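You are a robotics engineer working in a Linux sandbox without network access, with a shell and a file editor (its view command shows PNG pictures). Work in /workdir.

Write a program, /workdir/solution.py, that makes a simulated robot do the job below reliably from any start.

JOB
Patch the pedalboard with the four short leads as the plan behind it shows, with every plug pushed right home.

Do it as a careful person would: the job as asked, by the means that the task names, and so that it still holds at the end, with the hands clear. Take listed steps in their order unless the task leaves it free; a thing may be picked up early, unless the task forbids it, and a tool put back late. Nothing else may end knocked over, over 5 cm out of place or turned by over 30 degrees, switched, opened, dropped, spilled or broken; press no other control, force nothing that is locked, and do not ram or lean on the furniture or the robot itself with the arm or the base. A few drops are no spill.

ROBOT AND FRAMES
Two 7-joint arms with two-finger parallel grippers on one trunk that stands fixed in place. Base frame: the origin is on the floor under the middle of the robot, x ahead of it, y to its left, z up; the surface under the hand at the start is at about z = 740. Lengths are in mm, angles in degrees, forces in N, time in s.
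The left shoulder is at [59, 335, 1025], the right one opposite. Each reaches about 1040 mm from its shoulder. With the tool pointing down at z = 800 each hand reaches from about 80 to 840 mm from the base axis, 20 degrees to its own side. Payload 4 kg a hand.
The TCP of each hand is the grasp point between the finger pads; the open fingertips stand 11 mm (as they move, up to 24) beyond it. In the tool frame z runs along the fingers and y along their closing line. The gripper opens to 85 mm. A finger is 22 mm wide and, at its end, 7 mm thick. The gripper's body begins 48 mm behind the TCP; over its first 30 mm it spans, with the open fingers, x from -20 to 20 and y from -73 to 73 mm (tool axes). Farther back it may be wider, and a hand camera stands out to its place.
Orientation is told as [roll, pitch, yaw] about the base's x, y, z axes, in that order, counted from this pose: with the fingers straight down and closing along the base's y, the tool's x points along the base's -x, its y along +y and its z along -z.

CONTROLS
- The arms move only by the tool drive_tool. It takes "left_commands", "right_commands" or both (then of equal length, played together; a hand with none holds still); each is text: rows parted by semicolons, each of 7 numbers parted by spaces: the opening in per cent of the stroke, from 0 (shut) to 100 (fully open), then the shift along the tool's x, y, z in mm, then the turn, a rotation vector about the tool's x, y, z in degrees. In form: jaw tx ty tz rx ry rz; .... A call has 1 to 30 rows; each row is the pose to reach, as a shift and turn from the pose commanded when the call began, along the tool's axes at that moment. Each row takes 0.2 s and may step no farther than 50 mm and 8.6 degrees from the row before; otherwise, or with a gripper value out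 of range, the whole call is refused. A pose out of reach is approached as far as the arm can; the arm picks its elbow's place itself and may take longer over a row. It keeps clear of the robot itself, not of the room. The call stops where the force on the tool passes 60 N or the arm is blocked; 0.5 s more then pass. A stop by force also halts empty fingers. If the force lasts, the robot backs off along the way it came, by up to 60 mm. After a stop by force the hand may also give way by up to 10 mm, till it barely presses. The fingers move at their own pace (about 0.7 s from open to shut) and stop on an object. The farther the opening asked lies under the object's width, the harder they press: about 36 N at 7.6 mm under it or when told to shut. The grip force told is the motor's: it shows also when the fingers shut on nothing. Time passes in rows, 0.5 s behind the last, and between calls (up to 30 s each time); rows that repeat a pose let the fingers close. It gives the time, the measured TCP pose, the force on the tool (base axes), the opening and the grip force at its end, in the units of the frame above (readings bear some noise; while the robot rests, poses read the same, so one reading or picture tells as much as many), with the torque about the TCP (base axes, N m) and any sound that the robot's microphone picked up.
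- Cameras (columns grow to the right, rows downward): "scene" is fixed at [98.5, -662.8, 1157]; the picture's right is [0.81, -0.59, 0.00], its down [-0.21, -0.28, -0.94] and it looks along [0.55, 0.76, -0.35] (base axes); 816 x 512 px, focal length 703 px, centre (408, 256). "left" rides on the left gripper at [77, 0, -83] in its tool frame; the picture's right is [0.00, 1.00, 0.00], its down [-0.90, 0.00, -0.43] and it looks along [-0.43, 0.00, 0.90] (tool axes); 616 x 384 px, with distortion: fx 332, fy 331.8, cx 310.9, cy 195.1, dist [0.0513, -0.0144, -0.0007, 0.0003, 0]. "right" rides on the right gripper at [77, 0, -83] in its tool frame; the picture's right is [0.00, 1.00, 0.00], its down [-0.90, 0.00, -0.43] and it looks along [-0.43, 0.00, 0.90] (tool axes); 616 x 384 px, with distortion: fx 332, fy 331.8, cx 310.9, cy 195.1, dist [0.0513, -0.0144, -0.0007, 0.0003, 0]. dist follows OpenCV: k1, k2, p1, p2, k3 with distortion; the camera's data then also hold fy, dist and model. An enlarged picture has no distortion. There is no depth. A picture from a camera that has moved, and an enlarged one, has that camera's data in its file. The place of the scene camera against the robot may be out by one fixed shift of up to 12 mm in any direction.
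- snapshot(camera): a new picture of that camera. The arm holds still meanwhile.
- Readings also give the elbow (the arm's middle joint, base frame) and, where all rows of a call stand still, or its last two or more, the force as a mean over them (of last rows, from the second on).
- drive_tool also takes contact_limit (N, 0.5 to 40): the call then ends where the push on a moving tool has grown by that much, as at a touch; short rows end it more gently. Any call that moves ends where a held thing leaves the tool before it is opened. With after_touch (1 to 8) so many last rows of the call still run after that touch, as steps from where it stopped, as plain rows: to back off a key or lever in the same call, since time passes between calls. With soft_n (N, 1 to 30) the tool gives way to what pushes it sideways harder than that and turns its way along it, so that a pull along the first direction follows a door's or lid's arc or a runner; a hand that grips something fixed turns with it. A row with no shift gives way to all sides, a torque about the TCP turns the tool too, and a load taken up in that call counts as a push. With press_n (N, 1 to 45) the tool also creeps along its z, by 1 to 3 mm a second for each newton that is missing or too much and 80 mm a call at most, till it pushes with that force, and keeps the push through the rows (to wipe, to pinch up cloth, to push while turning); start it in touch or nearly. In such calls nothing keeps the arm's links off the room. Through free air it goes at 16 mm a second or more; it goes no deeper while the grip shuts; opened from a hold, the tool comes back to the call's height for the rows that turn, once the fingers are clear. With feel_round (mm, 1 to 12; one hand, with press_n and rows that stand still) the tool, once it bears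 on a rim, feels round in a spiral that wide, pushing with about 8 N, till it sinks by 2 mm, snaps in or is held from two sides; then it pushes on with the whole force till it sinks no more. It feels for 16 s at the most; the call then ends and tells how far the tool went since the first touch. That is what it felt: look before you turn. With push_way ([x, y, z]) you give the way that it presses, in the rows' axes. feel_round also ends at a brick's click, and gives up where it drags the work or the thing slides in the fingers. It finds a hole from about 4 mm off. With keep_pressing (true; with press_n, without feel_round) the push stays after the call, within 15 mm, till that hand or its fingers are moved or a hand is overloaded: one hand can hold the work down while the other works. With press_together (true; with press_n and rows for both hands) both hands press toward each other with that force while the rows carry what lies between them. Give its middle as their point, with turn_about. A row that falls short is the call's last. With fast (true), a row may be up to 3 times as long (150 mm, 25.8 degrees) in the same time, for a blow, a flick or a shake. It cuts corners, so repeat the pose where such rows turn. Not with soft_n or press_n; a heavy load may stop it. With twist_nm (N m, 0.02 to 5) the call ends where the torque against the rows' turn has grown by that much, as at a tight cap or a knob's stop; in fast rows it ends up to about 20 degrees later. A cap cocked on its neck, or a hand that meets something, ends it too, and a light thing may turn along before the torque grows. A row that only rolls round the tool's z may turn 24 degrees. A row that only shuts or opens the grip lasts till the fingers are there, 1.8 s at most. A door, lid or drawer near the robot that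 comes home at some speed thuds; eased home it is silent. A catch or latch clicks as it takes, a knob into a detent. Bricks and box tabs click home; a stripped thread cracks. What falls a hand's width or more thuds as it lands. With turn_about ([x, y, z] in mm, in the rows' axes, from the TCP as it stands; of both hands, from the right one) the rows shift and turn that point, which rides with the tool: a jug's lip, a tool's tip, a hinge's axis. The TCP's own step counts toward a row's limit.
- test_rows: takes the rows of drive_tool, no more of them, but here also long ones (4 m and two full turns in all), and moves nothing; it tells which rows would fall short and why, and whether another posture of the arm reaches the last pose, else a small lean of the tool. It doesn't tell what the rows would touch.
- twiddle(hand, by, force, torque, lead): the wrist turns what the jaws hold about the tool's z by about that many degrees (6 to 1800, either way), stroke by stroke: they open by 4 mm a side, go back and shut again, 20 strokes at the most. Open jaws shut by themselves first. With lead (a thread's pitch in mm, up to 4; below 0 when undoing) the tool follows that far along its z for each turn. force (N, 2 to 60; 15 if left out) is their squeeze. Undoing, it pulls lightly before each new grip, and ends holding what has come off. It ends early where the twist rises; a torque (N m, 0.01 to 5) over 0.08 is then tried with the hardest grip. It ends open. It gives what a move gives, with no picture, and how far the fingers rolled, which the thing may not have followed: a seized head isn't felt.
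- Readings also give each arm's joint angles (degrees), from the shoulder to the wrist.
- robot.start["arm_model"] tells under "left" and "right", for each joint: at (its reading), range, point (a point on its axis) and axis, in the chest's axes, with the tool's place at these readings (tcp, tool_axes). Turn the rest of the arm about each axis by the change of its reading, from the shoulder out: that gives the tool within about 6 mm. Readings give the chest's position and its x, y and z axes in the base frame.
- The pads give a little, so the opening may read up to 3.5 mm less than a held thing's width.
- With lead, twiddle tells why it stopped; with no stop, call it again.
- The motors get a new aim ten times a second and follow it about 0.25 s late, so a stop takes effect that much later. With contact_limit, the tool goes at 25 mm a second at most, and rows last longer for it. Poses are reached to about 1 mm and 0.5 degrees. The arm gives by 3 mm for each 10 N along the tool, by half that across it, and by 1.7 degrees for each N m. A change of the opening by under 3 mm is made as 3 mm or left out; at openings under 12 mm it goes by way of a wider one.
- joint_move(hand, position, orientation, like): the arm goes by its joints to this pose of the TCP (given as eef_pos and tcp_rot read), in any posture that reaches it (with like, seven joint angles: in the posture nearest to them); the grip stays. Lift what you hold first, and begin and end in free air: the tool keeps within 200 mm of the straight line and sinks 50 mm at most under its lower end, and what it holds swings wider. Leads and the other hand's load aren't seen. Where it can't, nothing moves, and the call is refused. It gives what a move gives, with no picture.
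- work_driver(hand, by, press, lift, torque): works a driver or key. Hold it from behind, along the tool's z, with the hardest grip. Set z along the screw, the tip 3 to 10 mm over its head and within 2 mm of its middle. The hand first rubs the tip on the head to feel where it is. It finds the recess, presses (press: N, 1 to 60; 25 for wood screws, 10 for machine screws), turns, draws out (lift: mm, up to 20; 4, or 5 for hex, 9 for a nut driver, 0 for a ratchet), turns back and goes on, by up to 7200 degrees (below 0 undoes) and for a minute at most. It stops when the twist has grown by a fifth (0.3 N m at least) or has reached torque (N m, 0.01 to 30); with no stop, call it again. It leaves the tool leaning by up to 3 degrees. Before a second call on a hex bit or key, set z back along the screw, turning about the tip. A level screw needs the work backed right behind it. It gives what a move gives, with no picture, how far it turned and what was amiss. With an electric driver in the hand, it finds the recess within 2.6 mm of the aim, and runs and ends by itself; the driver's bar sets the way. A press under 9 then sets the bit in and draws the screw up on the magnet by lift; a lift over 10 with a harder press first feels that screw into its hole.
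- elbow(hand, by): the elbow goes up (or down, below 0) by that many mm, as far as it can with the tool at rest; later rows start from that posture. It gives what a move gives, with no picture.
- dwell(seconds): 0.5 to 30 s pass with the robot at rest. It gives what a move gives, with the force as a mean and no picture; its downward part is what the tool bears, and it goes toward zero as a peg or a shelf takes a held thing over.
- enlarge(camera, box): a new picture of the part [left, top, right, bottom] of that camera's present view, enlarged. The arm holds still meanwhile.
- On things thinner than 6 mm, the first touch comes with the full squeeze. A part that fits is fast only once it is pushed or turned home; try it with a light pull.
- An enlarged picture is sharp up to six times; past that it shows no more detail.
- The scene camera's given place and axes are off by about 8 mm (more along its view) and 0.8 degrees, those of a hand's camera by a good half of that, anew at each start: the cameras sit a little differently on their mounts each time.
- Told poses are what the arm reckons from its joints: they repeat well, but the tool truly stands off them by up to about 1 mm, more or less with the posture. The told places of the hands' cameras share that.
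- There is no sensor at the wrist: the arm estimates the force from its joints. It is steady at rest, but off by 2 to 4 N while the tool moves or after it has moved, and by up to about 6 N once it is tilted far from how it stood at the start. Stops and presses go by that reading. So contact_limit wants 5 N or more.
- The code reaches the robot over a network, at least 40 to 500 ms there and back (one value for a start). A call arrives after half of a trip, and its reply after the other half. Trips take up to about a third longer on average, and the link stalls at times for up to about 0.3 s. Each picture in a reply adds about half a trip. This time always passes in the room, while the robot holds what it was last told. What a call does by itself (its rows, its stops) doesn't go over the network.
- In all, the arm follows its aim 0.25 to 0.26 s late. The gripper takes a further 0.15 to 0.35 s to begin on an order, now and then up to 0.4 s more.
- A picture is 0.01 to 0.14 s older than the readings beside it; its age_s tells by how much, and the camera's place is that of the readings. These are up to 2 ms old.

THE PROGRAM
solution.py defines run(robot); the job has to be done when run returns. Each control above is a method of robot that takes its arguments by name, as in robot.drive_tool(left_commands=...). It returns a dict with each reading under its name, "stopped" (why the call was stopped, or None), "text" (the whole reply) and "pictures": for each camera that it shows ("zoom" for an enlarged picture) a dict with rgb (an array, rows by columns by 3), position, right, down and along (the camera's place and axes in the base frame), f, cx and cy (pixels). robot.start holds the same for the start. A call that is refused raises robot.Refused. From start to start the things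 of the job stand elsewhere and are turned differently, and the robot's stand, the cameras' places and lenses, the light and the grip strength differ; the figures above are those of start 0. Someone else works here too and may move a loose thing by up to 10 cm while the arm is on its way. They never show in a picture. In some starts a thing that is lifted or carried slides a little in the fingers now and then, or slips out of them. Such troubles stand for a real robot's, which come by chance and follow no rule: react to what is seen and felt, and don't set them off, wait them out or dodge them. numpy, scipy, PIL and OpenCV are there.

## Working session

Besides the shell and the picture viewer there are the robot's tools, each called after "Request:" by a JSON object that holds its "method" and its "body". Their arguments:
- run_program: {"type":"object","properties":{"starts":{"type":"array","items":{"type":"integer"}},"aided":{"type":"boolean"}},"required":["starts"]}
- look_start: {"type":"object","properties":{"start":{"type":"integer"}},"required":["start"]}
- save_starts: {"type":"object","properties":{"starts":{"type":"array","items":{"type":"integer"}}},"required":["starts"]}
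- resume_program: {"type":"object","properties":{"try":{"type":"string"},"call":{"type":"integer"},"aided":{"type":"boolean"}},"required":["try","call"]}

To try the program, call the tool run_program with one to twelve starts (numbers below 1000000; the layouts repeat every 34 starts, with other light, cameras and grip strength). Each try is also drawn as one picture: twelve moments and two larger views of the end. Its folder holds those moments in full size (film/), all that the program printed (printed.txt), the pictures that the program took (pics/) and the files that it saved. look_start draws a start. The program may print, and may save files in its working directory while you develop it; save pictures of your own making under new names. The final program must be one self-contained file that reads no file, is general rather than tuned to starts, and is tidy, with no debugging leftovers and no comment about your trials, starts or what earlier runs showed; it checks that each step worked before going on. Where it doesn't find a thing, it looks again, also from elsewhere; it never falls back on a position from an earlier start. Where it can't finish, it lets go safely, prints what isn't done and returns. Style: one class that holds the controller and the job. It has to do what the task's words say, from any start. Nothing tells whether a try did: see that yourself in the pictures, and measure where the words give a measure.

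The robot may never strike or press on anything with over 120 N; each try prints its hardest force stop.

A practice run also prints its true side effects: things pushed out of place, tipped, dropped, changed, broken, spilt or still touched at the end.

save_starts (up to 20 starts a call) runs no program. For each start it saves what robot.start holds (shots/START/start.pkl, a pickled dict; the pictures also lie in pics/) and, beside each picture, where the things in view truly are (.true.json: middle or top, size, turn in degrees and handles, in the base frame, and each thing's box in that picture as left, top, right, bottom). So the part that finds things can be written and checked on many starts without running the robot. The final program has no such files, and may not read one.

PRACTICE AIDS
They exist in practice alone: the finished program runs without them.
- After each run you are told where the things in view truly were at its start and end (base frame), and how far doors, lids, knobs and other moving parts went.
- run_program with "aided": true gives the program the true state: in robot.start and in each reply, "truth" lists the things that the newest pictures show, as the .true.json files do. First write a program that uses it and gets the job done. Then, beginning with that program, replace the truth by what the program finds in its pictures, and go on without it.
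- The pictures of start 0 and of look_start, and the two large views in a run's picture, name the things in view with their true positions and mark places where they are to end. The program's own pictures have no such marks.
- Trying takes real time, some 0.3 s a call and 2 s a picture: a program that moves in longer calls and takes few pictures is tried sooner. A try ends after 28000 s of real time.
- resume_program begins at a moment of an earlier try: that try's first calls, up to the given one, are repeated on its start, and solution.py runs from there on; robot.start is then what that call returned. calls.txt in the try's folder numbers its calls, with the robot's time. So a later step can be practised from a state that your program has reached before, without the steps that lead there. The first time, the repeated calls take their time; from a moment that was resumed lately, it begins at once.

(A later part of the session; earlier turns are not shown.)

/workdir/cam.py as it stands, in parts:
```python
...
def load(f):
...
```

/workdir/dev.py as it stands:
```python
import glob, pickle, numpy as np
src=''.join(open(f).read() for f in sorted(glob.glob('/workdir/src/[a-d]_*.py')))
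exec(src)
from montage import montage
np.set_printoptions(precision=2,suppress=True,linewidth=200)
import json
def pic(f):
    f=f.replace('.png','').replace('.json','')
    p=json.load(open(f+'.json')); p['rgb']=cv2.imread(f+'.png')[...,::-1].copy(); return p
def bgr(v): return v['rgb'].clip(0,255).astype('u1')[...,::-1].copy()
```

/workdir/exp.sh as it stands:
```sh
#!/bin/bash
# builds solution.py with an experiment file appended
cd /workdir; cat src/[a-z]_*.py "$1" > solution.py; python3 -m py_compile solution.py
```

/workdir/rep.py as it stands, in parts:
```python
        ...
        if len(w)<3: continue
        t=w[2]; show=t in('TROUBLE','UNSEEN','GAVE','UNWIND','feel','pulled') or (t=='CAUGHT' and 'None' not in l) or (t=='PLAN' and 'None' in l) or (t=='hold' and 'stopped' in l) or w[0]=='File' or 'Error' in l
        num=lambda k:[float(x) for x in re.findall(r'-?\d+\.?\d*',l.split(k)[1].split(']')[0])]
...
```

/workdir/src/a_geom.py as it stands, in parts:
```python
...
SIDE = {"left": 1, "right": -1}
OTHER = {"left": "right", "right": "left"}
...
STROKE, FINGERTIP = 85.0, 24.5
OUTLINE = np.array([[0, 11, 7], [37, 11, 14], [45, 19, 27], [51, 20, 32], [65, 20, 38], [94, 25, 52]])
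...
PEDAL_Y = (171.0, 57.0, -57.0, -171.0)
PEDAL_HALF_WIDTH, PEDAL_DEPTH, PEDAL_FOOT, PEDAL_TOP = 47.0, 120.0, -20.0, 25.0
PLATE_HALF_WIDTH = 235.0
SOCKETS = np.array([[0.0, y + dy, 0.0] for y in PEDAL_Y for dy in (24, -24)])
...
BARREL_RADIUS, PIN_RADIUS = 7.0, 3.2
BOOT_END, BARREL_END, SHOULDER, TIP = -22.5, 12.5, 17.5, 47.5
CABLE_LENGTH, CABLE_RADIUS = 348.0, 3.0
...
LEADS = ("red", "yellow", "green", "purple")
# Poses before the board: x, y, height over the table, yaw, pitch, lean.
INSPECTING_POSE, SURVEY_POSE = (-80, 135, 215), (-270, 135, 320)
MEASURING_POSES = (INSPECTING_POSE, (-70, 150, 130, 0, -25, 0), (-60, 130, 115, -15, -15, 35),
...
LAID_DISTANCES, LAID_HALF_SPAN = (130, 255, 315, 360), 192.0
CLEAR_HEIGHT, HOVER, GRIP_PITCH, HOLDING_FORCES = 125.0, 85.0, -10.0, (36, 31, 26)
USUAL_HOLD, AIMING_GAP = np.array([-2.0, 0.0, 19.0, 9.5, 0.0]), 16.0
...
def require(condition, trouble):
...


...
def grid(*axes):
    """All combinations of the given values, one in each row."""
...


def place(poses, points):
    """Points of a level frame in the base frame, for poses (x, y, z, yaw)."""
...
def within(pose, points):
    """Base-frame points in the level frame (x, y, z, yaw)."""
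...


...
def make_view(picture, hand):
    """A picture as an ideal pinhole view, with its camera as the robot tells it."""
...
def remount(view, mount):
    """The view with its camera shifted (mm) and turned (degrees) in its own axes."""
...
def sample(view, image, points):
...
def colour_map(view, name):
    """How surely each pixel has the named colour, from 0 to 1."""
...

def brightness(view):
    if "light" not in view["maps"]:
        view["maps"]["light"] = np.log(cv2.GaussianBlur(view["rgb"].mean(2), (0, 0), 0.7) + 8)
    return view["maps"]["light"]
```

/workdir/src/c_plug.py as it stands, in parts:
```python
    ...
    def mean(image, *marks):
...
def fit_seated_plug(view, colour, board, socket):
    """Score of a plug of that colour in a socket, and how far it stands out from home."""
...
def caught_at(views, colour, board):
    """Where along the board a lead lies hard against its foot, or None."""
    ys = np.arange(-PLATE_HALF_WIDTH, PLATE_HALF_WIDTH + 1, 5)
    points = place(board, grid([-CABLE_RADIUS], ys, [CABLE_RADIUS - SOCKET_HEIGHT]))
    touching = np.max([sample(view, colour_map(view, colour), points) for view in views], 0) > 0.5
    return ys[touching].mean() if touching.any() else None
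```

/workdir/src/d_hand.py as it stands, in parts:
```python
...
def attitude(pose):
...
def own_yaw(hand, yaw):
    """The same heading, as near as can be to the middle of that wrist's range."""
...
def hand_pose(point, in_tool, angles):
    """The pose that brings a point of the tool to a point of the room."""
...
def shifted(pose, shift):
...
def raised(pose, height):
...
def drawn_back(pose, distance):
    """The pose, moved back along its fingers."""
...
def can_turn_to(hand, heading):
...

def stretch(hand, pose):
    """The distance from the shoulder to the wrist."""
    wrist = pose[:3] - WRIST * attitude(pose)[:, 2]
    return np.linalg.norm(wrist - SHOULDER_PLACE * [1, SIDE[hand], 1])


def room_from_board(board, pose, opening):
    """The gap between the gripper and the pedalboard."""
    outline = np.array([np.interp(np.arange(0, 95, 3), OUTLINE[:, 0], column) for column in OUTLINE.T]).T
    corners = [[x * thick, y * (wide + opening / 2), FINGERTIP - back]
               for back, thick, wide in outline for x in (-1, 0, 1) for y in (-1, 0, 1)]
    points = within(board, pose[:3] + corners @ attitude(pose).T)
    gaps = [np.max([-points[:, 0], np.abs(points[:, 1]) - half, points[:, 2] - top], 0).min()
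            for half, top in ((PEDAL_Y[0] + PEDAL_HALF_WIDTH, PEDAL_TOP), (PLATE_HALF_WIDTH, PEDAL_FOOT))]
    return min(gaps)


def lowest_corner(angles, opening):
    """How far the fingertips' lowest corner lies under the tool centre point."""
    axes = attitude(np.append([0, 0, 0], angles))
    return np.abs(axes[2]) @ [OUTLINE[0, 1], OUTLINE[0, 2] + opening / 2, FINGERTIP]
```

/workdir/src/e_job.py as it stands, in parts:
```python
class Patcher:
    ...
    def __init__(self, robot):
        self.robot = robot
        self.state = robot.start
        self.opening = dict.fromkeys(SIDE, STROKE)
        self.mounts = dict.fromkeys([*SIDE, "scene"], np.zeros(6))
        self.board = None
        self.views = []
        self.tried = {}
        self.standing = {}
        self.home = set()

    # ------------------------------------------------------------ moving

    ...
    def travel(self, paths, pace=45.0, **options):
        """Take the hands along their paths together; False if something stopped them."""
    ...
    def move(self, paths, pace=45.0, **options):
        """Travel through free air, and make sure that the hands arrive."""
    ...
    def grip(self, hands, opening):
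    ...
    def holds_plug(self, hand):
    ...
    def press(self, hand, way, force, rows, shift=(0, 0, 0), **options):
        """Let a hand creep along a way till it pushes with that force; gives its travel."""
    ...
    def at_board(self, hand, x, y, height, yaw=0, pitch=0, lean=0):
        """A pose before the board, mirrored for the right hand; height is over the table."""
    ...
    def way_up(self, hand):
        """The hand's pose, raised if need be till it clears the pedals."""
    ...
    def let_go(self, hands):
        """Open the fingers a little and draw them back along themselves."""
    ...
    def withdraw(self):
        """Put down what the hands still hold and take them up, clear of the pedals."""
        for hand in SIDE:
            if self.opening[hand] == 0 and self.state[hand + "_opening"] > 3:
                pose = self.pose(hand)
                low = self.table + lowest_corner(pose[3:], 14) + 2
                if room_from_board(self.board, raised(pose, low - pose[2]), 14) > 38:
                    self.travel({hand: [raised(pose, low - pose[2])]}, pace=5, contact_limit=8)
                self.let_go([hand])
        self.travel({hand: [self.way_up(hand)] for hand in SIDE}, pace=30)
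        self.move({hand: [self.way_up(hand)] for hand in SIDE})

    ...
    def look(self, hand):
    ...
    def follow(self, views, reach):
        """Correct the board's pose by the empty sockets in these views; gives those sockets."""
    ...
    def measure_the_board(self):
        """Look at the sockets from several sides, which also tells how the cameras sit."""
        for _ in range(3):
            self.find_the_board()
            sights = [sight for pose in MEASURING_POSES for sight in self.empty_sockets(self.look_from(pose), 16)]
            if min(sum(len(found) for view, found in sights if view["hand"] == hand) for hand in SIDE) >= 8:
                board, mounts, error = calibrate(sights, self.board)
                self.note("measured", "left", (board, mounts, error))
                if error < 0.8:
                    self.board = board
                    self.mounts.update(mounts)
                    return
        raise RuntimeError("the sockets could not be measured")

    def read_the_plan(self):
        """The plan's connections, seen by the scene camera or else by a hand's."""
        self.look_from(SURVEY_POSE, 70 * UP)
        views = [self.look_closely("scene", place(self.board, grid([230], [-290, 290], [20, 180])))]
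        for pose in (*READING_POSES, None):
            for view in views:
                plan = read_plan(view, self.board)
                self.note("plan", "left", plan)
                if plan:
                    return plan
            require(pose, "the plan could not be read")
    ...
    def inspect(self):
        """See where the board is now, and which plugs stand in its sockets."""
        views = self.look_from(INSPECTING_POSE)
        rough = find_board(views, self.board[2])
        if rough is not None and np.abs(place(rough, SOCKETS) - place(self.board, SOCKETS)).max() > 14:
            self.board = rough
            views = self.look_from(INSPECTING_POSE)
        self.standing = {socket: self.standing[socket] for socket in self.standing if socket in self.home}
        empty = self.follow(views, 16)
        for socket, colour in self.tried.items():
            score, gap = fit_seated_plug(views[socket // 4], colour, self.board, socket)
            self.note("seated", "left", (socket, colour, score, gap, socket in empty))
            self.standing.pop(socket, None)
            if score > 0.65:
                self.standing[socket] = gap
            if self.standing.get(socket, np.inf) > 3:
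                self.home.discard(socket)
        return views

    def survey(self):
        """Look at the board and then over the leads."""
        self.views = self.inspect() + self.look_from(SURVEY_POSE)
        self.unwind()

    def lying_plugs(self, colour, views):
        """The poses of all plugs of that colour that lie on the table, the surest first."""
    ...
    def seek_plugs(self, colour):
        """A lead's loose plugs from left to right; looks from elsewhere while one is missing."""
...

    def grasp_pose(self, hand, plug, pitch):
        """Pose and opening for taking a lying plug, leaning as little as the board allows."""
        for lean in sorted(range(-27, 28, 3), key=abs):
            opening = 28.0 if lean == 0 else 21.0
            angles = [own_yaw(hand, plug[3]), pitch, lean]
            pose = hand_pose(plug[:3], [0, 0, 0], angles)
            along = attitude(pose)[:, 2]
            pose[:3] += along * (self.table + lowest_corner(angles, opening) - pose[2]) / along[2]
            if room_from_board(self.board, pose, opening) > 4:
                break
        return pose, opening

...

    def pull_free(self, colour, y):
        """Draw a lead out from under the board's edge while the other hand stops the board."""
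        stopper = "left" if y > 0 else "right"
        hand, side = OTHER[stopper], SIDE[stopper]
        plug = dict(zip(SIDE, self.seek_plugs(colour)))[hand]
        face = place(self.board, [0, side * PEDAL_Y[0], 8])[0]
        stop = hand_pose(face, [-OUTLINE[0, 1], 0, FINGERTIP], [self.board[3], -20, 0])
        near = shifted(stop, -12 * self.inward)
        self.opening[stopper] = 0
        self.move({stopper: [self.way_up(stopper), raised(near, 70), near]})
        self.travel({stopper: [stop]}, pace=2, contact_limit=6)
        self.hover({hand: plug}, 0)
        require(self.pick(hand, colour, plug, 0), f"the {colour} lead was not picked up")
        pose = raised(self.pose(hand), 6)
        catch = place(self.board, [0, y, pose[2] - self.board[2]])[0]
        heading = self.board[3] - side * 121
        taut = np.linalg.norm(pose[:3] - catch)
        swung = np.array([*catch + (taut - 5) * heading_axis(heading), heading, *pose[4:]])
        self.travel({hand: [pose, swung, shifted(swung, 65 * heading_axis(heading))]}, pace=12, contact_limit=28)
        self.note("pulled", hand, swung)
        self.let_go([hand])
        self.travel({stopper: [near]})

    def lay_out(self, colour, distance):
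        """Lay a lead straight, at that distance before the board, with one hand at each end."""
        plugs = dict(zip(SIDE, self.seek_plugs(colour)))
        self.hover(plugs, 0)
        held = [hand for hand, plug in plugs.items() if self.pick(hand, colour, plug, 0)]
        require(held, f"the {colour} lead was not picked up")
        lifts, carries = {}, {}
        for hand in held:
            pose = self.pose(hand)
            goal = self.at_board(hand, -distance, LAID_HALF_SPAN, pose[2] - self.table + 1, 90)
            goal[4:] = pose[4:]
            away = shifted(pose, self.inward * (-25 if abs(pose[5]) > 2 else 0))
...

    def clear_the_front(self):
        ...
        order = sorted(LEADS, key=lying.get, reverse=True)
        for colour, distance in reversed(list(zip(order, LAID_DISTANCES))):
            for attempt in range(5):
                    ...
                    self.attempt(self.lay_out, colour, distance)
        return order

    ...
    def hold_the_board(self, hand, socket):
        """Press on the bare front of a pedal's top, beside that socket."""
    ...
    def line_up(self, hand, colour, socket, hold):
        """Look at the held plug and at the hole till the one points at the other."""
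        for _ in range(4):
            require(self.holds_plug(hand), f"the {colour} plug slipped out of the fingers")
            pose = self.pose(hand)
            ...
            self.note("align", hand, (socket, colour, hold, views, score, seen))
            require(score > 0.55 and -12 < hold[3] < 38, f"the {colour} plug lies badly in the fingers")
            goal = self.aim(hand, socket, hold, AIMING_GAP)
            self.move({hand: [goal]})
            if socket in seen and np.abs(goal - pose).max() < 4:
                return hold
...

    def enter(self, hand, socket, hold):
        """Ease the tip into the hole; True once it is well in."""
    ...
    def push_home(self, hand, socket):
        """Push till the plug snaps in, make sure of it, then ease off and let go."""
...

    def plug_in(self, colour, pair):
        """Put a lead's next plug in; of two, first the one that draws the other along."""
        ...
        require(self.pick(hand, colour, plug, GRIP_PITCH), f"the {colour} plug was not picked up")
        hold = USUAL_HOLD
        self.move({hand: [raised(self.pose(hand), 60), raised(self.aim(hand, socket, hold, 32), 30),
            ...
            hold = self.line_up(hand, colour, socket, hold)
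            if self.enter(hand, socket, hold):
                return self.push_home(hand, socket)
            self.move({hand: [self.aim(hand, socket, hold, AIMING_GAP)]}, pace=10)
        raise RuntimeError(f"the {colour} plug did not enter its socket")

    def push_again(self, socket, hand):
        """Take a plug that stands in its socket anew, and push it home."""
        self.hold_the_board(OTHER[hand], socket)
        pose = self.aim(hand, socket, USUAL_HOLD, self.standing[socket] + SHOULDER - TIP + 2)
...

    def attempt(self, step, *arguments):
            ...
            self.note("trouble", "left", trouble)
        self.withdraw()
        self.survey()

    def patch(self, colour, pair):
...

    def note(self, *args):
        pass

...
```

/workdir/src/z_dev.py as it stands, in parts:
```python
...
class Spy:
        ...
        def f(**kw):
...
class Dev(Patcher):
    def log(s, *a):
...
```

View /workdir/v/a.png

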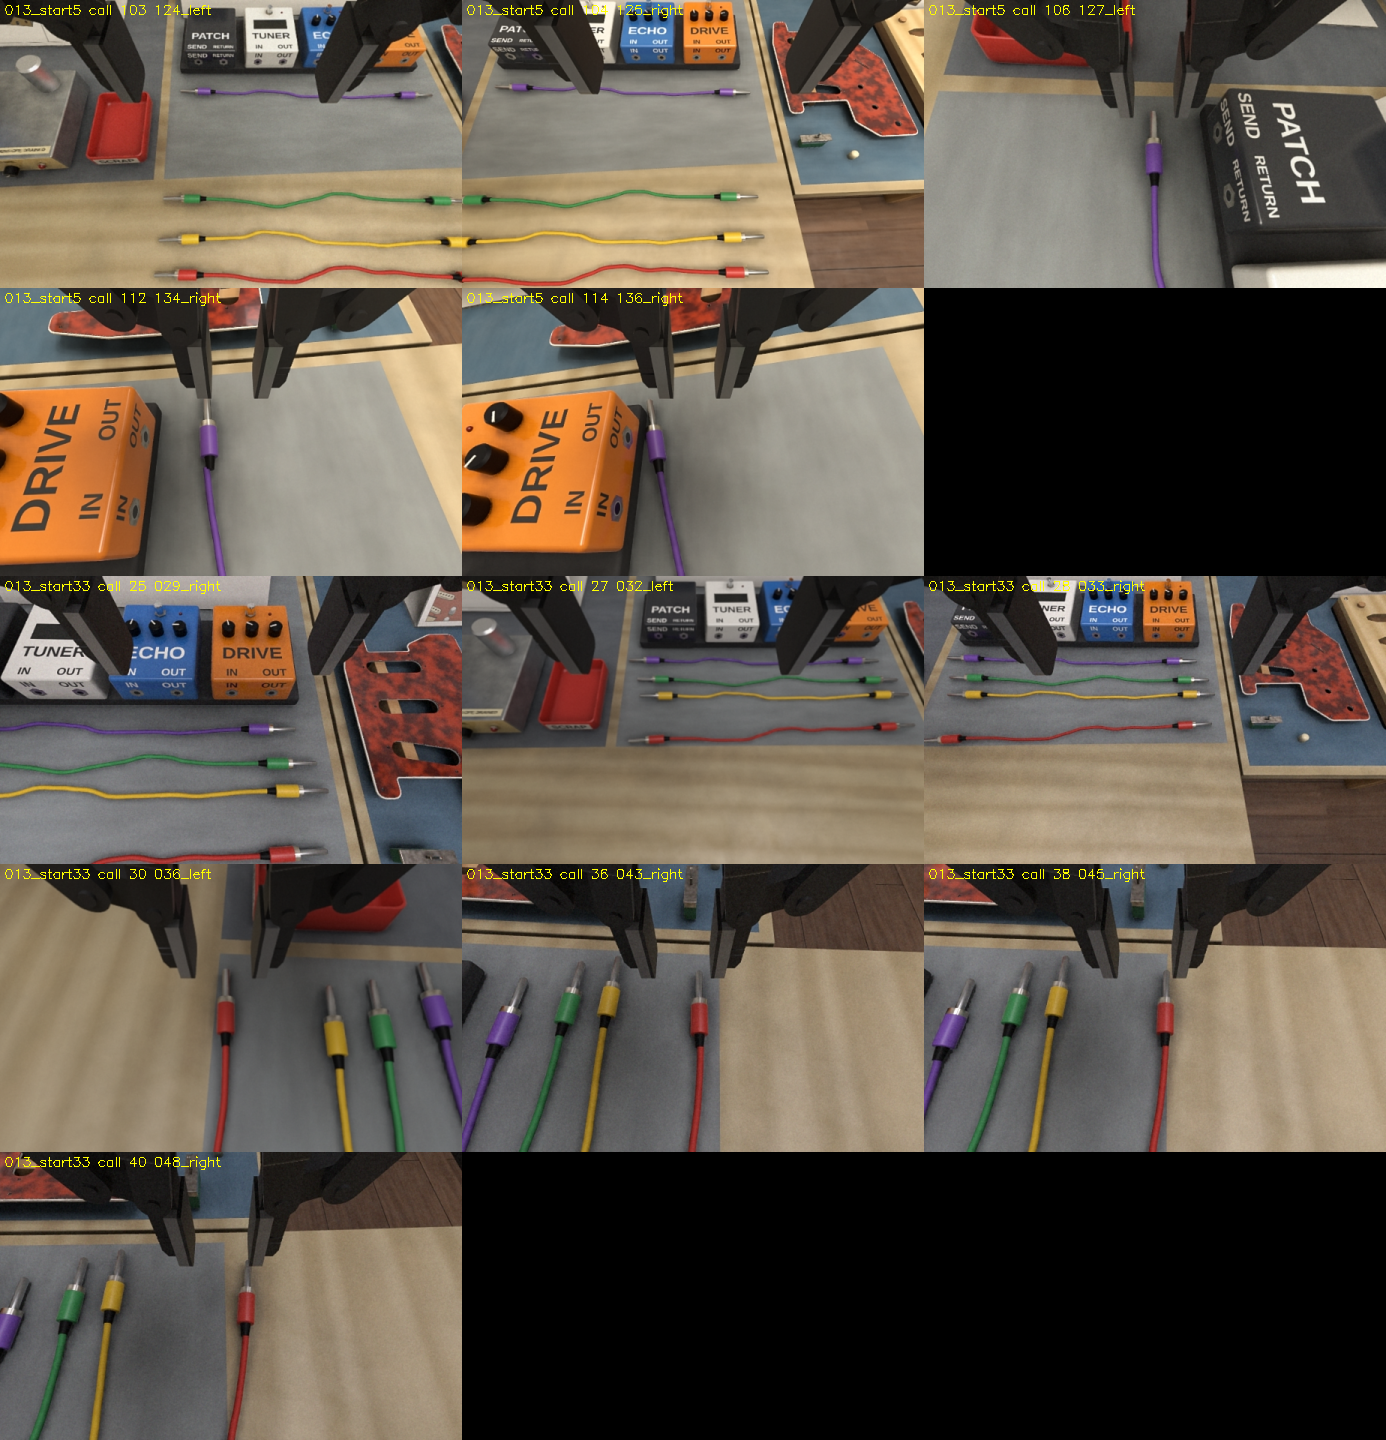

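```bash
cd /workdir && python3 - <<'E'
def sub(f,a,b):
    s=open(f).read(); assert s.count(a)==1,(f,a,s.count(a)); open(f,'w').write(s.replace(a,b))
def cut(f,a,b,new):
    s=open(f).read(); i=s.index(a); j=s.index(b,i) if b else len(s); open(f,'w').write(s[:i]+new+s[j:])
J='src/e_job.py'
open('src/c_plug.py','a').write('''

def trace_cable(views, colour, plug):
    """Poses along a lying plug's cable, each heading toward the plug."""
    pose = np.append(place(plug, [BOOT_END, 0, CABLE_RADIUS - BARREL_RADIUS])[0], plug[3])
    poses = []
    for _ in range(15):
        ways = pose + grid([0], [0], [0], np.arange(-36, 37, 4))
        score = tint_at(views, [colour], place(ways, grid([-5, -10, -15, -20], [0], [0]))).mean(1)
        if score.max() < 0.4:
            break
        pose = ways[score > score.max() - 0.05].mean(0)
        pose[:3] = place(pose, [-10, 0, 0])[0]
        poses.append(pose)
    return poses


def clutter(views, colour, poses, along, across):
    """How much of the other leads lies in a box round each of these poses."""
    box = grid(np.arange(*along, 4), np.arange(-across, across + 1, 3), [0])
    return tint_at(views, set(LEADS) - {colour}, place(poses, box)).sum(-1)
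''')
sub('src/c_plug.py','np.max([sample(view, colour_map(view, colour), points) for view in views], 0) > 0.5','tint_at(views, [colour], points) > 0.5')
sub('src/a_geom.py','def brightness(view):','''def tint_at(views, colours, points):
    """How surely any of the views shows one of these colours at the points."""
    return np.max([sample(view, colour_map(view, colour), points) for view in views for colour in colours], 0)


def brightness(view):''')
cut('src/d_hand.py','def room_from_board','def lowest_corner','''def room_from_board(board, filled, pose, opening):
    """The gap between the gripper and the pedalboard with the plugs in its filled sockets."""
    outline = np.array([np.interp(np.arange(0, 95, 3), OUTLINE[:, 0], column) for column in OUTLINE.T]).T
    corners = [[x * thick, y * (wide + opening / 2), FINGERTIP - back]
               for back, thick, wide in outline for x in (-1, 0, 1) for y in np.linspace(-1, 1, 7)]
    x, y, z = within(board, pose[:3] + corners @ attitude(pose).T).T
    blocks = [(0, 0, PEDAL_Y[0] + PEDAL_HALF_WIDTH, PEDAL_TOP), (0, 0, PLATE_HALF_WIDTH, PEDAL_FOOT)]
    blocks += [(BOOT_END - SHOULDER, SOCKETS[socket, 1], BARREL_RADIUS, BARREL_RADIUS) for socket in filled]
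    return min(np.max([front - x, np.abs(y - middle) - half, z - top], 0).min() for front, middle, half, top in blocks)


''')
sub(J,'''                if room_from_board(self.board, raised(pose, low - pose[2]), 14) > 38:''','''                if room_from_board(self.board, [], raised(pose, low - pose[2]), 14) > 38:''')
sub(J,'''        self.home = set()
''','''        self.home = set()
        self.missed = []
''')
cut(J,'        self.standing = {socket: self.standing[socket]','    def survey','''        self.follow(views, 16)
        for socket, colour in self.tried.items():
            score, gap = fit_seated_plug(views[socket // 4], colour, self.board, socket)
            self.note("seated", "left", (socket, colour, score, gap, False))
            self.standing.pop(socket, None)
            if score > 0.55:
                self.standing[socket] = gap
            if self.standing.get(socket, np.inf) > 5:
                self.home.discard(socket)
        return views

''')
cut(J,'    def grasp_pose','    def pull_free','''    def grasp(self, hand, target, pitch):
        """Pose and opening for taking what lies there, leaning as little as need be; or None."""
        for lean in sorted(range(-27, 28, 3), key=abs):
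            opening = 28.0 if lean == 0 else 21.0
            angles = [own_yaw(hand, target[3]), pitch, lean]
            pose = hand_pose(target[:3], [0, 0, 0], angles)
            along = attitude(pose)[:, 2]
            pose[:3] += along * (self.table + lowest_corner(angles, opening) - pose[2]) / along[2]
            if can_turn_to(hand, target[3]) and room_from_board(self.board, self.standing, pose, opening) > 3:
                return pose, opening
        return None

    def hover(self, targets, pitch):
        """Take each hand over its target, if it can take that; gives those hands."""
        paths = {}
        for hand, target in targets.items():
            if grasp := self.grasp(hand, target, pitch):
                pose, self.opening[hand] = grasp
                paths[hand] = [self.way_up(hand), drawn_back(pose, HOVER)]
        if paths:
            self.move(paths)
        return list(paths)

    def look_again(self, hand, colour, plug, pitch):
        """From over a plug: its exact pose once it lies still, or None."""
        for _ in range(6):
            seen = self.lying_plugs(colour, [self.look(hand)])
            seen = min(seen, key=lambda pose: np.linalg.norm(pose[:3] - plug[:3]), default=None)
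            if seen is None or np.linalg.norm(seen[:3] - plug[:3]) > 130:
                break
            if np.linalg.norm(seen[:3] - plug[:3]) < 7:
                return seen
            plug = seen
            if not self.hover({hand: plug}, pitch):
                break
        self.note("unseen", hand, plug)
        return None

    def straddle(self, hand, target, pitch):
        """Reach down to the table on both sides of a target; True if the fingers got there."""
        grasp = target is not None and self.grasp(hand, target, pitch)
        if not grasp:
            return False
        pose, self.opening[hand] = grasp
        self.move({hand: [drawn_back(pose, 55), drawn_back(pose, 22)]}, pace=25)
        self.travel({hand: [drawn_back(pose, 3)]}, pace=5, contact_limit=8)
        touched = not self.travel({hand: [raised(pose, -4)]}, pace=1.5, contact_limit=6)
        self.note("touch", hand, pose)
        if self.pose(hand)[2] - pose[2] > 6:
            self.let_go([hand])
            return False
        self.travel({hand: [raised(self.pose(hand), (0.8 if touched else 2.0) - abs(pose[5]) / 25)]})
        return True

    def pick(self, colour, plugs, pitch):
        """Take a lying plug in each given hand, closing them together; gives the hands that hold one."""
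        ready = [hand for hand in self.hover(plugs, pitch)
                 if self.straddle(hand, self.look_again(hand, colour, plugs[hand], pitch), pitch)]
        for _ in range(2):
            if ready and not all(self.holds_plug(hand) for hand in ready):
                self.grip(ready, 0)
        for hand in ready:
            self.note("grip", hand, self.pose(hand))
            if not self.holds_plug(hand):
                self.let_go([hand])
        self.missed = [plug for hand, plug in plugs.items() if not self.holds_plug(hand)]
        return [hand for hand in plugs if self.holds_plug(hand)]

    def clear_place(self, colour, plug):
        """The shift that takes a plug to a free place nearby, within reach of its cable."""
        shifts = grid(np.arange(-105, 106, 15), np.arange(-105, 106, 15), [0], [0])
        poses = plug + shifts
        x, y, _ = within(self.board, place(poses, [[BOOT_END, 0, 0], [TIP, 0, 0]])).T
        cost = clutter(self.views[2:], colour, poses, (-30, 50), 33) + np.linalg.norm(shifts, axis=1) / 15
        cost += 1000 * ((x > -70) | (x < -385) | (np.abs(y) > PLATE_HALF_WIDTH)).any(0)
        cost += 1000 * (np.linalg.norm(shifts, axis=1) < 40)
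        for socket in self.standing:
            if self.tried[socket] == colour:
                cost += 1000 * (np.linalg.norm(poses[:, :3] - place(self.board, SOCKETS[socket]), axis=1) > 370)
        return shifts[cost.argmin(), :3]

    def tug(self, colour, plug):
        """Move a plug that could not be taken to a free place, by its cable."""
        hand = "left" if within(self.board, plug[:3])[1] > 0 else "right"
        spots = [spot + [0, 0, 0, 180 * (not can_turn_to(hand, spot[3]))]
                 for spot in trace_cable(self.views[2:], colour, plug)[2:]]
        costs = {}
        for k, spot in enumerate(spots):
            if grasp := self.grasp(hand, spot, 0):
                costs[k] = k + abs(grasp[0][5]) + clutter(self.views[2:], colour, spot, (-18, 19), 27)
        require(costs, f"the {colour} cable has no free place to be taken by")
        spot = spots[min(costs, key=costs.get)]
        self.move({OTHER[hand]: [self.at_board(OTHER[hand], *PARKING_POSE)]})
        self.hover({hand: spot}, 0)
        require(self.straddle(hand, spot, 0), f"the {colour} cable was not reached")
        self.grip([hand], 0)
        self.note("tug", hand, (within(self.board, spot[:3]), self.state[hand + "_opening"], self.clear_place(colour, plug)))
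        require(2 < self.state[hand + "_opening"] < 9, f"the {colour} cable was not gripped")
        pose = self.pose(hand)
        goal = shifted(pose, self.clear_place(colour, plug))
        self.move({hand: [raised(pose, 25), raised(goal, 25), raised(goal, 5)]}, pace=10, contact_limit=12)
        self.let_go([hand])

    def loosen(self, colour):
        """Before a new try: move a plug that was missed and still lies there."""
        missed, self.missed = self.missed, []
        for plug in self.lying_plugs(colour, self.views):
            if any(np.linalg.norm(plug[:3] - other[:3]) < 20 for other in missed):
                return self.attempt(self.tug, colour, plug)

''')
sub(J,'''        self.hover({hand: plug}, 0)
        require(self.pick(hand, colour, plug, 0), f"the {colour} lead was not picked up")''','''        require(self.pick(colour, {hand: plug}, 0), f"the {colour} lead was not picked up")''')
cut(J,'    def lay_out','        require(held, f','''    def astray(self, colour, distance):
        """Those plugs of a lead that do not yet lie at that distance before the board, by hand."""
        return {hand: plug for hand, plug in zip(SIDE, self.seek_plugs(colour))
                if (np.abs(within(self.board, plug[:3])[:2] - [-distance, SIDE[hand] * LAID_HALF_SPAN]) > [18, 35]).any()}

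    def lay_out(self, colour, distance):
        """Lay a lead straight, at that distance before the board, with one hand at each end."""
        held = self.pick(colour, self.astray(colour, distance), 0)
''')
cut(J,'        for colour, distance in reversed(','        return order','''        for colour, distance in 2 * list(zip(order, LAID_DISTANCES))[::-1]:
            for tries in range(4):
                if not self.astray(colour, distance):
                    break
                y = caught_at(self.views[:2], colour, self.board)
                self.note("caught", "left", (colour, y))
                if y is not None and tries < 3:
                    self.attempt(self.pull_free, colour, y)
                else:
                    self.attempt(self.lay_out, colour, distance)
                self.loosen(colour)
''')
sub(J,'''            require(score > 0.55 and -12''','''            require(score > 0.45 and -12''')
sub(J,'''        for _ in range(4):
            require(self.holds_plug(hand), f"the {colour} plug slipped''','''        for looks in range(4):
            require(self.holds_plug(hand), f"the {colour} plug slipped''')
sub(J,'if socket in seen and np.abs(goal - pose).max() < 4:','if (socket in seen or looks) and np.abs(goal - pose).max() < 4:')
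cut(J,'    def plug_in','        hold = USUAL_HOLD','''    def next_plug(self, colour, pair):
        """Plug, socket and hand for a lead's next end. Of two ends, first the one that draws the other along."""
        ends = list(zip(self.seek_plugs(colour), [s for s in sorted(pair) if s not in self.standing]))
        spans = [np.linalg.norm(place(self.board, SOCKETS[socket]) - other[:3])
                 for (_, socket), (other, _) in zip(ends, ends[::-1])]
        plug, socket = ends[np.argmax(spans)]
        hand = "left" if socket == min(pair) else "right"
        across = (SOCKETS[socket, 1] - within(self.board, plug[:3])[1]) * SIDE[hand]
        if across > 80 or not can_turn_to(hand, plug[3]):
            hand = OTHER[hand]
        return plug, socket, hand_for(socket, hand)

    def plug_in(self, colour, pair):
        """Take a lead's next plug to its socket and push it in, while the other hand holds the board."""
        plug, socket, hand = self.next_plug(colour, pair)
        self.hold_the_board(OTHER[hand], socket)
        require(self.pick(colour, {hand: plug}, GRIP_PITCH), f"the {colour} plug was not picked up")
''')
sub(J,'''            if self.enter(hand, socket, hold):
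''','''            if self.enter(hand, socket, hold):
                self.standing[socket] = 0
''')
sub(J,'''    def push_again(self, socket, hand):
        """Take a plug that stands in its socket anew, and push it home."""
''','''    def push_again(self, socket):
        """Take a plug that stands in its socket anew, and push it home."""
        hand = hand_for(socket, "left" if SOCKETS[socket, 1] > 0 else "right")
''')
sub(J,'''        self.push_home(hand, socket)

    def attempt''','''        self.push_home(hand, socket)
        if self.standing[socket] < 2:
            self.home.add(socket)

    def attempt''')
sub(J,'''        hand = hand_for(socket, "left" if SOCKETS[socket, 1] > 0 else "right")
''','''        hand = "left" if SOCKETS[socket, 1] > 0 else "right"
''')
cut(J,'        self.withdraw()\n        self.survey()\n','    def note','''        for _ in range(3):
            try:
                self.withdraw()
                return self.survey()
            except RuntimeError as trouble:
                print(trouble)
                self.note("trouble", "left", trouble)
        raise RuntimeError("the hands could not be taken up")

    def patch(self, colour, pair):
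        """Go on till both plugs of a lead are home, or too many tries have failed."""
        for _ in range(8):
            if self.home.issuperset(pair):
                return
            proud = [s for s in pair if s in self.standing and s not in self.home]
            if proud:
                self.attempt(self.push_again, proud[0])
            else:
                self.attempt(self.plug_in, colour, pair)
                self.loosen(colour)

''')
sub('src/d_hand.py','def stretch(hand, pose):','''def hand_for(socket, wish):
    """The hand that plugs into a socket. At the outer pedals only one leaves the other room to hold on."""
    y = SOCKETS[socket, 1]
    return wish if abs(y) < 100 else "left" if y > 0 else "right"


def stretch(hand, pose):''')
sub('src/a_geom.py','INSPECTING_POSE, SURVEY_POSE = (-80, 135, 215), (-270, 135, 320)','INSPECTING_POSE, SURVEY_POSE, PARKING_POSE = (-80, 135, 215), (-270, 135, 320), (-270, 290, 320)')
E
sed -i "s/'feel','pulled')/'feel','pulled','TUG')/" rep.py; ./build.sh
cat > t12.py <<'E'
from dev import *
import os,sys,re
# scores of fit_seated_plug on empty sockets, in all inspection pictures
worst=[]
for run in sys.argv[1:]:
    D=pickle.load(open(f'runs/{run}/data.pkl','rb')); m=D[0]['mounts']
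    calls=[l for l in open(f'runs/{run}/calls.txt') if re.match(r'\s*\d+',l)]
    shots=[int(l.split()[0]) for l in calls if 'snapshot' in l or 'enlarge' in l]
    fs=dict(zip(shots,sorted(f for f in os.listdir(f'runs/{run}/pics') if f.endswith('.png') and not f.startswith('000'))))
    d=[x for x in D if x['tag']=='inspect'][0]
    vs=[remount(make_view(pic(f'runs/{run}/pics/'+fs[d['n']-1+k]),h),m[h]) for k,h in enumerate(SIDE)]
    sc=[(round(float(fit_seated_plug(vs[s//4],c,d['board'],s)[0]),2),s,c) for s in range(8) for c in LEADS]
    print(run,sorted(sc)[-3:])
E
python3 t12.py $(cd runs; ls -d 012* 013*)
```

```text
1180 solution.py
012_start14 [(0.2, 0, 'purple'), (0.21, 2, 'purple'), (0.22, 1, 'purple')]
012_start3 [(0.2, 6, 'purple'), (0.2, 7, 'purple'), (0.6, 1, 'purple')]
013_start11 [(0.2, 6, 'purple'), (0.21, 1, 'purple'), (0.58, 0, 'purple')]
013_start20 [(0.23, 0, 'green'), (0.23, 1, 'green'), (0.24, 2, 'green')]
013_start33 [(0.21, 5, 'purple'), (0.21, 6, 'purple'), (0.58, 0, 'purple')]
013_start5 [(0.03, 7, 'yellow'), (0.1, 0, 'purple'), (0.2, 2, 'purple')]
013_start7 [(0.2, 2, 'purple'), (0.21, 3, 'purple'), (0.25, 1, 'purple')]
013_start9 [(0.2, 5, 'purple'), (0.2, 6, 'purple'), (0.38, 7, 'purple')]
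```

```bash
cd /workdir && sed -i 's/            if score > 0.55:/            if score > (0.5 if socket in self.home else 0.66):/' src/e_job.py && cat > x2.py <<'E'

# provoked faults, for practice only
_read_plan = read_plan
def read_plan(view, board): return None if view['hand'] == 'scene' else _read_plan(view, board)
LAID_DISTANCES = (130, 262, 282, 360)
class Sab(Dev):
    done = set()
    def once(s, k):
        if k in s.done: return False
        s.done.add(k); s.log('TROUBLE provoked', k); return True
    def push_home(s, hand, socket):
        if socket == 2 and s.once('half'): s.press(hand, s.inward, 2, 5); return s.let_go([hand])
        Dev.push_home(s, hand, socket)
    def line_up(s, hand, colour, socket, hold):
        if socket in (0, 4, 5) and s.once(('drop', socket)): s.grip([hand], 30)
        if socket == 3 and s.once('bad'): raise RuntimeError('pretend')
        return Dev.line_up(s, hand, colour, socket, hold)
def run(robot):
    d = Sab(Spy(robot)); d.data = []
    try: d.run()
    except Exception: d.log(traceback.format_exc()); print(traceback.format_exc()[-400:])
    print('t', d.robot.t)
    pickle.dump(d.data, open('data.pkl', 'wb'))
E
./exp.sh x2.py
```

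```text
(no output)
```

Request:
{"method": "run_program", "body": {"starts": [1,2], "aided": true}}

```text
start 1: the program ran to its end; ended at 1476 s after 827 calls; force stops 1, the hardest at 60 N; side effects: none; picture: runs/014_start1/film.png
truly, at the start (base frame, mm): red patch lead middle [478.0, -30.0, 743.0]; red jack plug middle [466.0, 177.0, 747.0], turned 163.0 degrees; red jack plug middle [490.0, -237.0, 747.0], turned 172.0 degrees; yellow patch lead middle [540.0, 5.0, 743.0]; yellow jack plug middle [548.0, 212.0, 747.0], turned 172.0 degrees; yellow jack plug middle [532.0, -202.0, 747.0], turned 1.0 degrees; green patch lead middle [581.0, -16.0, 743.0]; green jack plug middle [581.0, 191.0, 747.0], turned 163.0 degrees; green jack plug middle [581.0, -223.0, 747.0], turned 21.0 degrees; purple patch lead middle [615.0, -12.0, 743.0]; purple jack plug middle [618.0, 195.0, 747.0], turned 173.0 degrees; purple jack plug middle [613.0, -219.0, 747.0], turned 2.0 degrees; green blade switch middle [483.0, -345.0, 763.0], turned -90.0 degrees; red scrap tray middle [548.0, 320.0, 756.0], turned -90.0 degrees; cream switch tip middle [458.0, -410.0, 748.0], turned -90.0 degrees; blue shielding can middle [525.0, 515.0, 841.0], turned -90.0 degrees
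truly, at the end (base frame, mm): red patch lead middle [564.0, 50.0, 769.0]; red jack plug middle [664.0, 161.0, 781.0], turned -88.0 degrees; red jack plug middle [663.0, -67.0, 781.0], turned -88.0 degrees; yellow patch lead middle [589.0, -123.0, 769.0]; yellow jack plug middle [667.0, -19.0, 781.0], turned -89.0 degrees; yellow jack plug middle [669.0, -181.0, 781.0], turned -92.0 degrees; green patch lead middle [626.0, -50.0, 777.0]; green jack plug middle [666.0, 47.0, 781.0], turned -88.0 degrees; green jack plug middle [668.0, -133.0, 781.0], turned -93.0 degrees; purple patch lead middle [554.0, 142.0, 763.0]; purple jack plug middle [663.0, 209.0, 781.0], turned -87.0 degrees; purple jack plug middle [665.0, 95.0, 781.0], turned -90.0 degrees; green blade switch middle [483.0, -345.0, 763.0], turned -90.0 degrees; red scrap tray middle [546.0, 322.0, 756.0], turned -90.0 degrees; cream switch tip middle [458.0, -410.0, 748.0], turned -90.0 degrees; blue shielding can middle [525.0, 515.0, 841.0], turned -90.0 degrees
a hand did not reach its place
the purple plug slipped out of the fingers
pretend
the yellow plug slipped out of the fingers
the red plug slipped out of the fingers
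not done: [5]
t 1475.2

start 2: the program ran to its end; ended at 1378 s after 847 calls; force stops 0; side effects: none; picture: runs/014_start2/film.png
truly, at the start (base frame, mm): red patch lead middle [501.0, 23.0, 743.0]; red jack plug middle [509.0, 230.0, 747.0], turned 158.0 degrees; red jack plug middle [494.0, -184.0, 747.0], turned 167.0 degrees; yellow patch lead middle [563.0, 9.0, 743.0]; yellow jack plug middle [563.0, 216.0, 747.0], turned 174.0 degrees; yellow jack plug middle [562.0, -198.0, 747.0], turned 3.0 degrees; green patch lead middle [621.0, -8.0, 743.0]; green jack plug middle [620.0, 199.0, 747.0], turned 164.0 degrees; green jack plug middle [622.0, -215.0, 747.0], turned 18.0 degrees; purple patch lead middle [669.0, -8.0, 743.0]; purple jack plug middle [671.0, 199.0, 747.0], turned 174.0 degrees; purple jack plug middle [667.0, -215.0, 747.0], turned 3.0 degrees; red scrap tray middle [598.0, 320.0, 756.0], turned -90.0 degrees; green blade switch middle [533.0, -345.0, 763.0], turned -90.0 degrees; blue shielding can middle [575.0, 515.0, 841.0], turned -90.0 degrees; cream switch tip middle [508.0, -410.0, 748.0], turned -90.0 degrees
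truly, at the end (base frame, mm): red patch lead middle [603.0, 71.0, 772.0]; red jack plug middle [705.0, 181.0, 781.0], turned -88.0 degrees; red jack plug middle [702.0, -47.0, 781.0], turned -89.0 degrees; yellow patch lead middle [626.0, -100.0, 775.0]; yellow jack plug middle [706.0, 1.0, 781.0], turned -89.0 degrees; yellow jack plug middle [707.0, -161.0, 781.0], turned -91.0 degrees; green patch lead middle [667.0, -32.0, 778.0]; green jack plug middle [706.0, 67.0, 781.0], turned -88.0 degrees; green jack plug middle [707.0, -113.0, 781.0], turned -93.0 degrees; purple patch lead middle [602.0, 140.0, 771.0]; purple jack plug middle [705.0, 229.0, 781.0], turned -88.0 degrees; purple jack plug middle [706.0, 115.0, 781.0], turned -93.0 degrees; red scrap tray middle [599.0, 326.0, 756.0], turned -88.0 degrees; green blade switch middle [533.0, -345.0, 763.0], turned -90.0 degrees; blue shielding can middle [575.0, 515.0, 841.0], turned -90.0 degrees; cream switch tip middle [508.0, -410.0, 748.0], turned -90.0 degrees
a hand did not reach its place
the purple plug slipped out of the fingers
pretend
the yellow plug slipped out of the fingers
the red plug slipped out of the fingers
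not done: [5]
t 1377.8
```

```bash
cd /workdir && ls && python3 rep.py 014 | head -120
```

```text
__pycache__
base.py
build.sh
cam.py
cpics.py
dev.py
exp.sh
montage.py
pics
rep.py
runs
shots
solution.py
src
start0
t1.py
t10.py
t11.py
t12.py
t2.py
t3.py
t4.py
t5.py
t6.py
t7.py
t8.py
t9.py
top.py
v
x1.py
x2.py
== 014_start1 ['not done: [5]', 't 1475.2']
  board  [670.1 14.9 781. 0.7] ([740 ->  [670.6 14.7 781. 0.7]  0p 1.00 -0.7 | 2p 0.99 -0.5 | 6g 0.99 -1.0 | 3g 1.00 -0.6 | 7y 0.85 -2.2 | 4y 0.99 -1.0 | 1r 0.99 -0.9 | 5r 1.00 3.1 [0, 1, 2, 3, 4, 6, 7]
   22 t24 PLAN None 
   97 t154 TROUBLE a hand did not reach its place []
   168 t279 TROUBLE provoked ('drop', 0)
   169 t281 TROUBLE the purple plug slipped out of the fingers ['stops so far: 1, the hardest at 60 N']
   227 t381 TROUBLE provoked half
   307 t530 TROUBLE provoked bad
   307 t530 TROUBLE pretend ['stops so far: 1, the hardest at 60 N']
   394 t687 TROUBLE provoked ('drop', 4)
   395 t689 TROUBLE the yellow plug slipped out of the fingers ['stops so far: 1, the hardest at 60 N']
   415 t725 grip l d [0. 0. 0. 0. 0. 0.] F [ 1.3 -1.1 2.5] 15.5 stopped in row 2 (left hand): the held t [-118.6 62.6 -11.3] [65. -9.8 0.4] ([561.0, 92.0, 751.0], 89) 
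   418 t730 align l 4 yellow 0.59 [-3. -0.2 16.5 24. 0.4] corr [ -3.9 -0.7 -2.9 -0.1 -14.6 -0.2] err [ 0.6 0.4 -0. ] {4}
   421 t733 align l 4 yellow 0.58 [-3.1 -0.5 16.2 23.8 0.8] corr [-0.1 -0.8 0.4 -0. 0.1 0.1] err [ 0.3 0.3 -0.3] {4}
   483 t850 TROUBLE provoked ('drop', 5)
   484 t852 TROUBLE the red plug slipped out of the fingers ['stops so far: 1, the hardest at 60 N']
   507 t888 align r 5 red 0.60 [ 0. 0.5 16.5 19. -0.3] corr [ 0.5 -0.1 -2.9 0.5 -9.5 -0.3] err [0.6 0.4 0.3] {5}
   510 t891 align r 5 red 0.60 [ 0.3 0.1 15.7 19.2 1.1] corr [-0.5 -0.8 -0.2 -0.1 -0.3 0.2] err [1.1 0.3 0.1] {5}
== 014_start2 ['not done: [5]', 't 1377.8']
  board  [709.5 33.6 780.6 0.2] ([78 ->  [709.3 34.1 780.6 0.1]  0p 0.95 -1.3 | 2p 0.97 -1.9 | 6g 0.98 -1.7 | 3g 0.96 -2.1 | 7y 0.84 -3.0 | 4y 1.00 -1.5 | 1r 0.93 -1.7 | 5r 1.00 2.7 [0, 1, 2, 3, 4, 6, 7]
   22 t20 PLAN None 
   97 t133 TROUBLE a hand did not reach its place []
   167 t245 TROUBLE provoked ('drop', 0)
   168 t246 TROUBLE the purple plug slipped out of the fingers []
   228 t337 TROUBLE provoked half
   328 t509 TROUBLE provoked bad
   328 t509 TROUBLE pretend []
   417 t655 TROUBLE provoked ('drop', 4)
   418 t656 TROUBLE the yellow plug slipped out of the fingers []
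   502 t797 TROUBLE provoked ('drop', 5)
   503 t799 TROUBLE the red plug slipped out of the fingers []
   526 t833 align r 5 red 0.59 [ 0.7 -0.5 16.1 19. -0.4] corr [-1.4 0.1 -2.3 -0.1 -9.7 -0.1] err [-0.2 -0.9 -0.7] {5}
   529 t836 align r 5 red 0.59 [ 1. 0.6 16.8 19.2 -0.5] corr [ 0.8 0.1 0.3 -0.2 -0.2 -0.1] err [ 0.5 -0.7 -0.7] {5}
   533 t848 feel r 18.0 F [-10. -3. -1.2] Fo 36.3 ([691.0, -47.0, 782.0], 88) ([780.0, 34.0, 781.0], -90.0) ['the right tool went since the first touch: [5.6, -0.1, 0.2]', 'stopped in row 5 (ri
```

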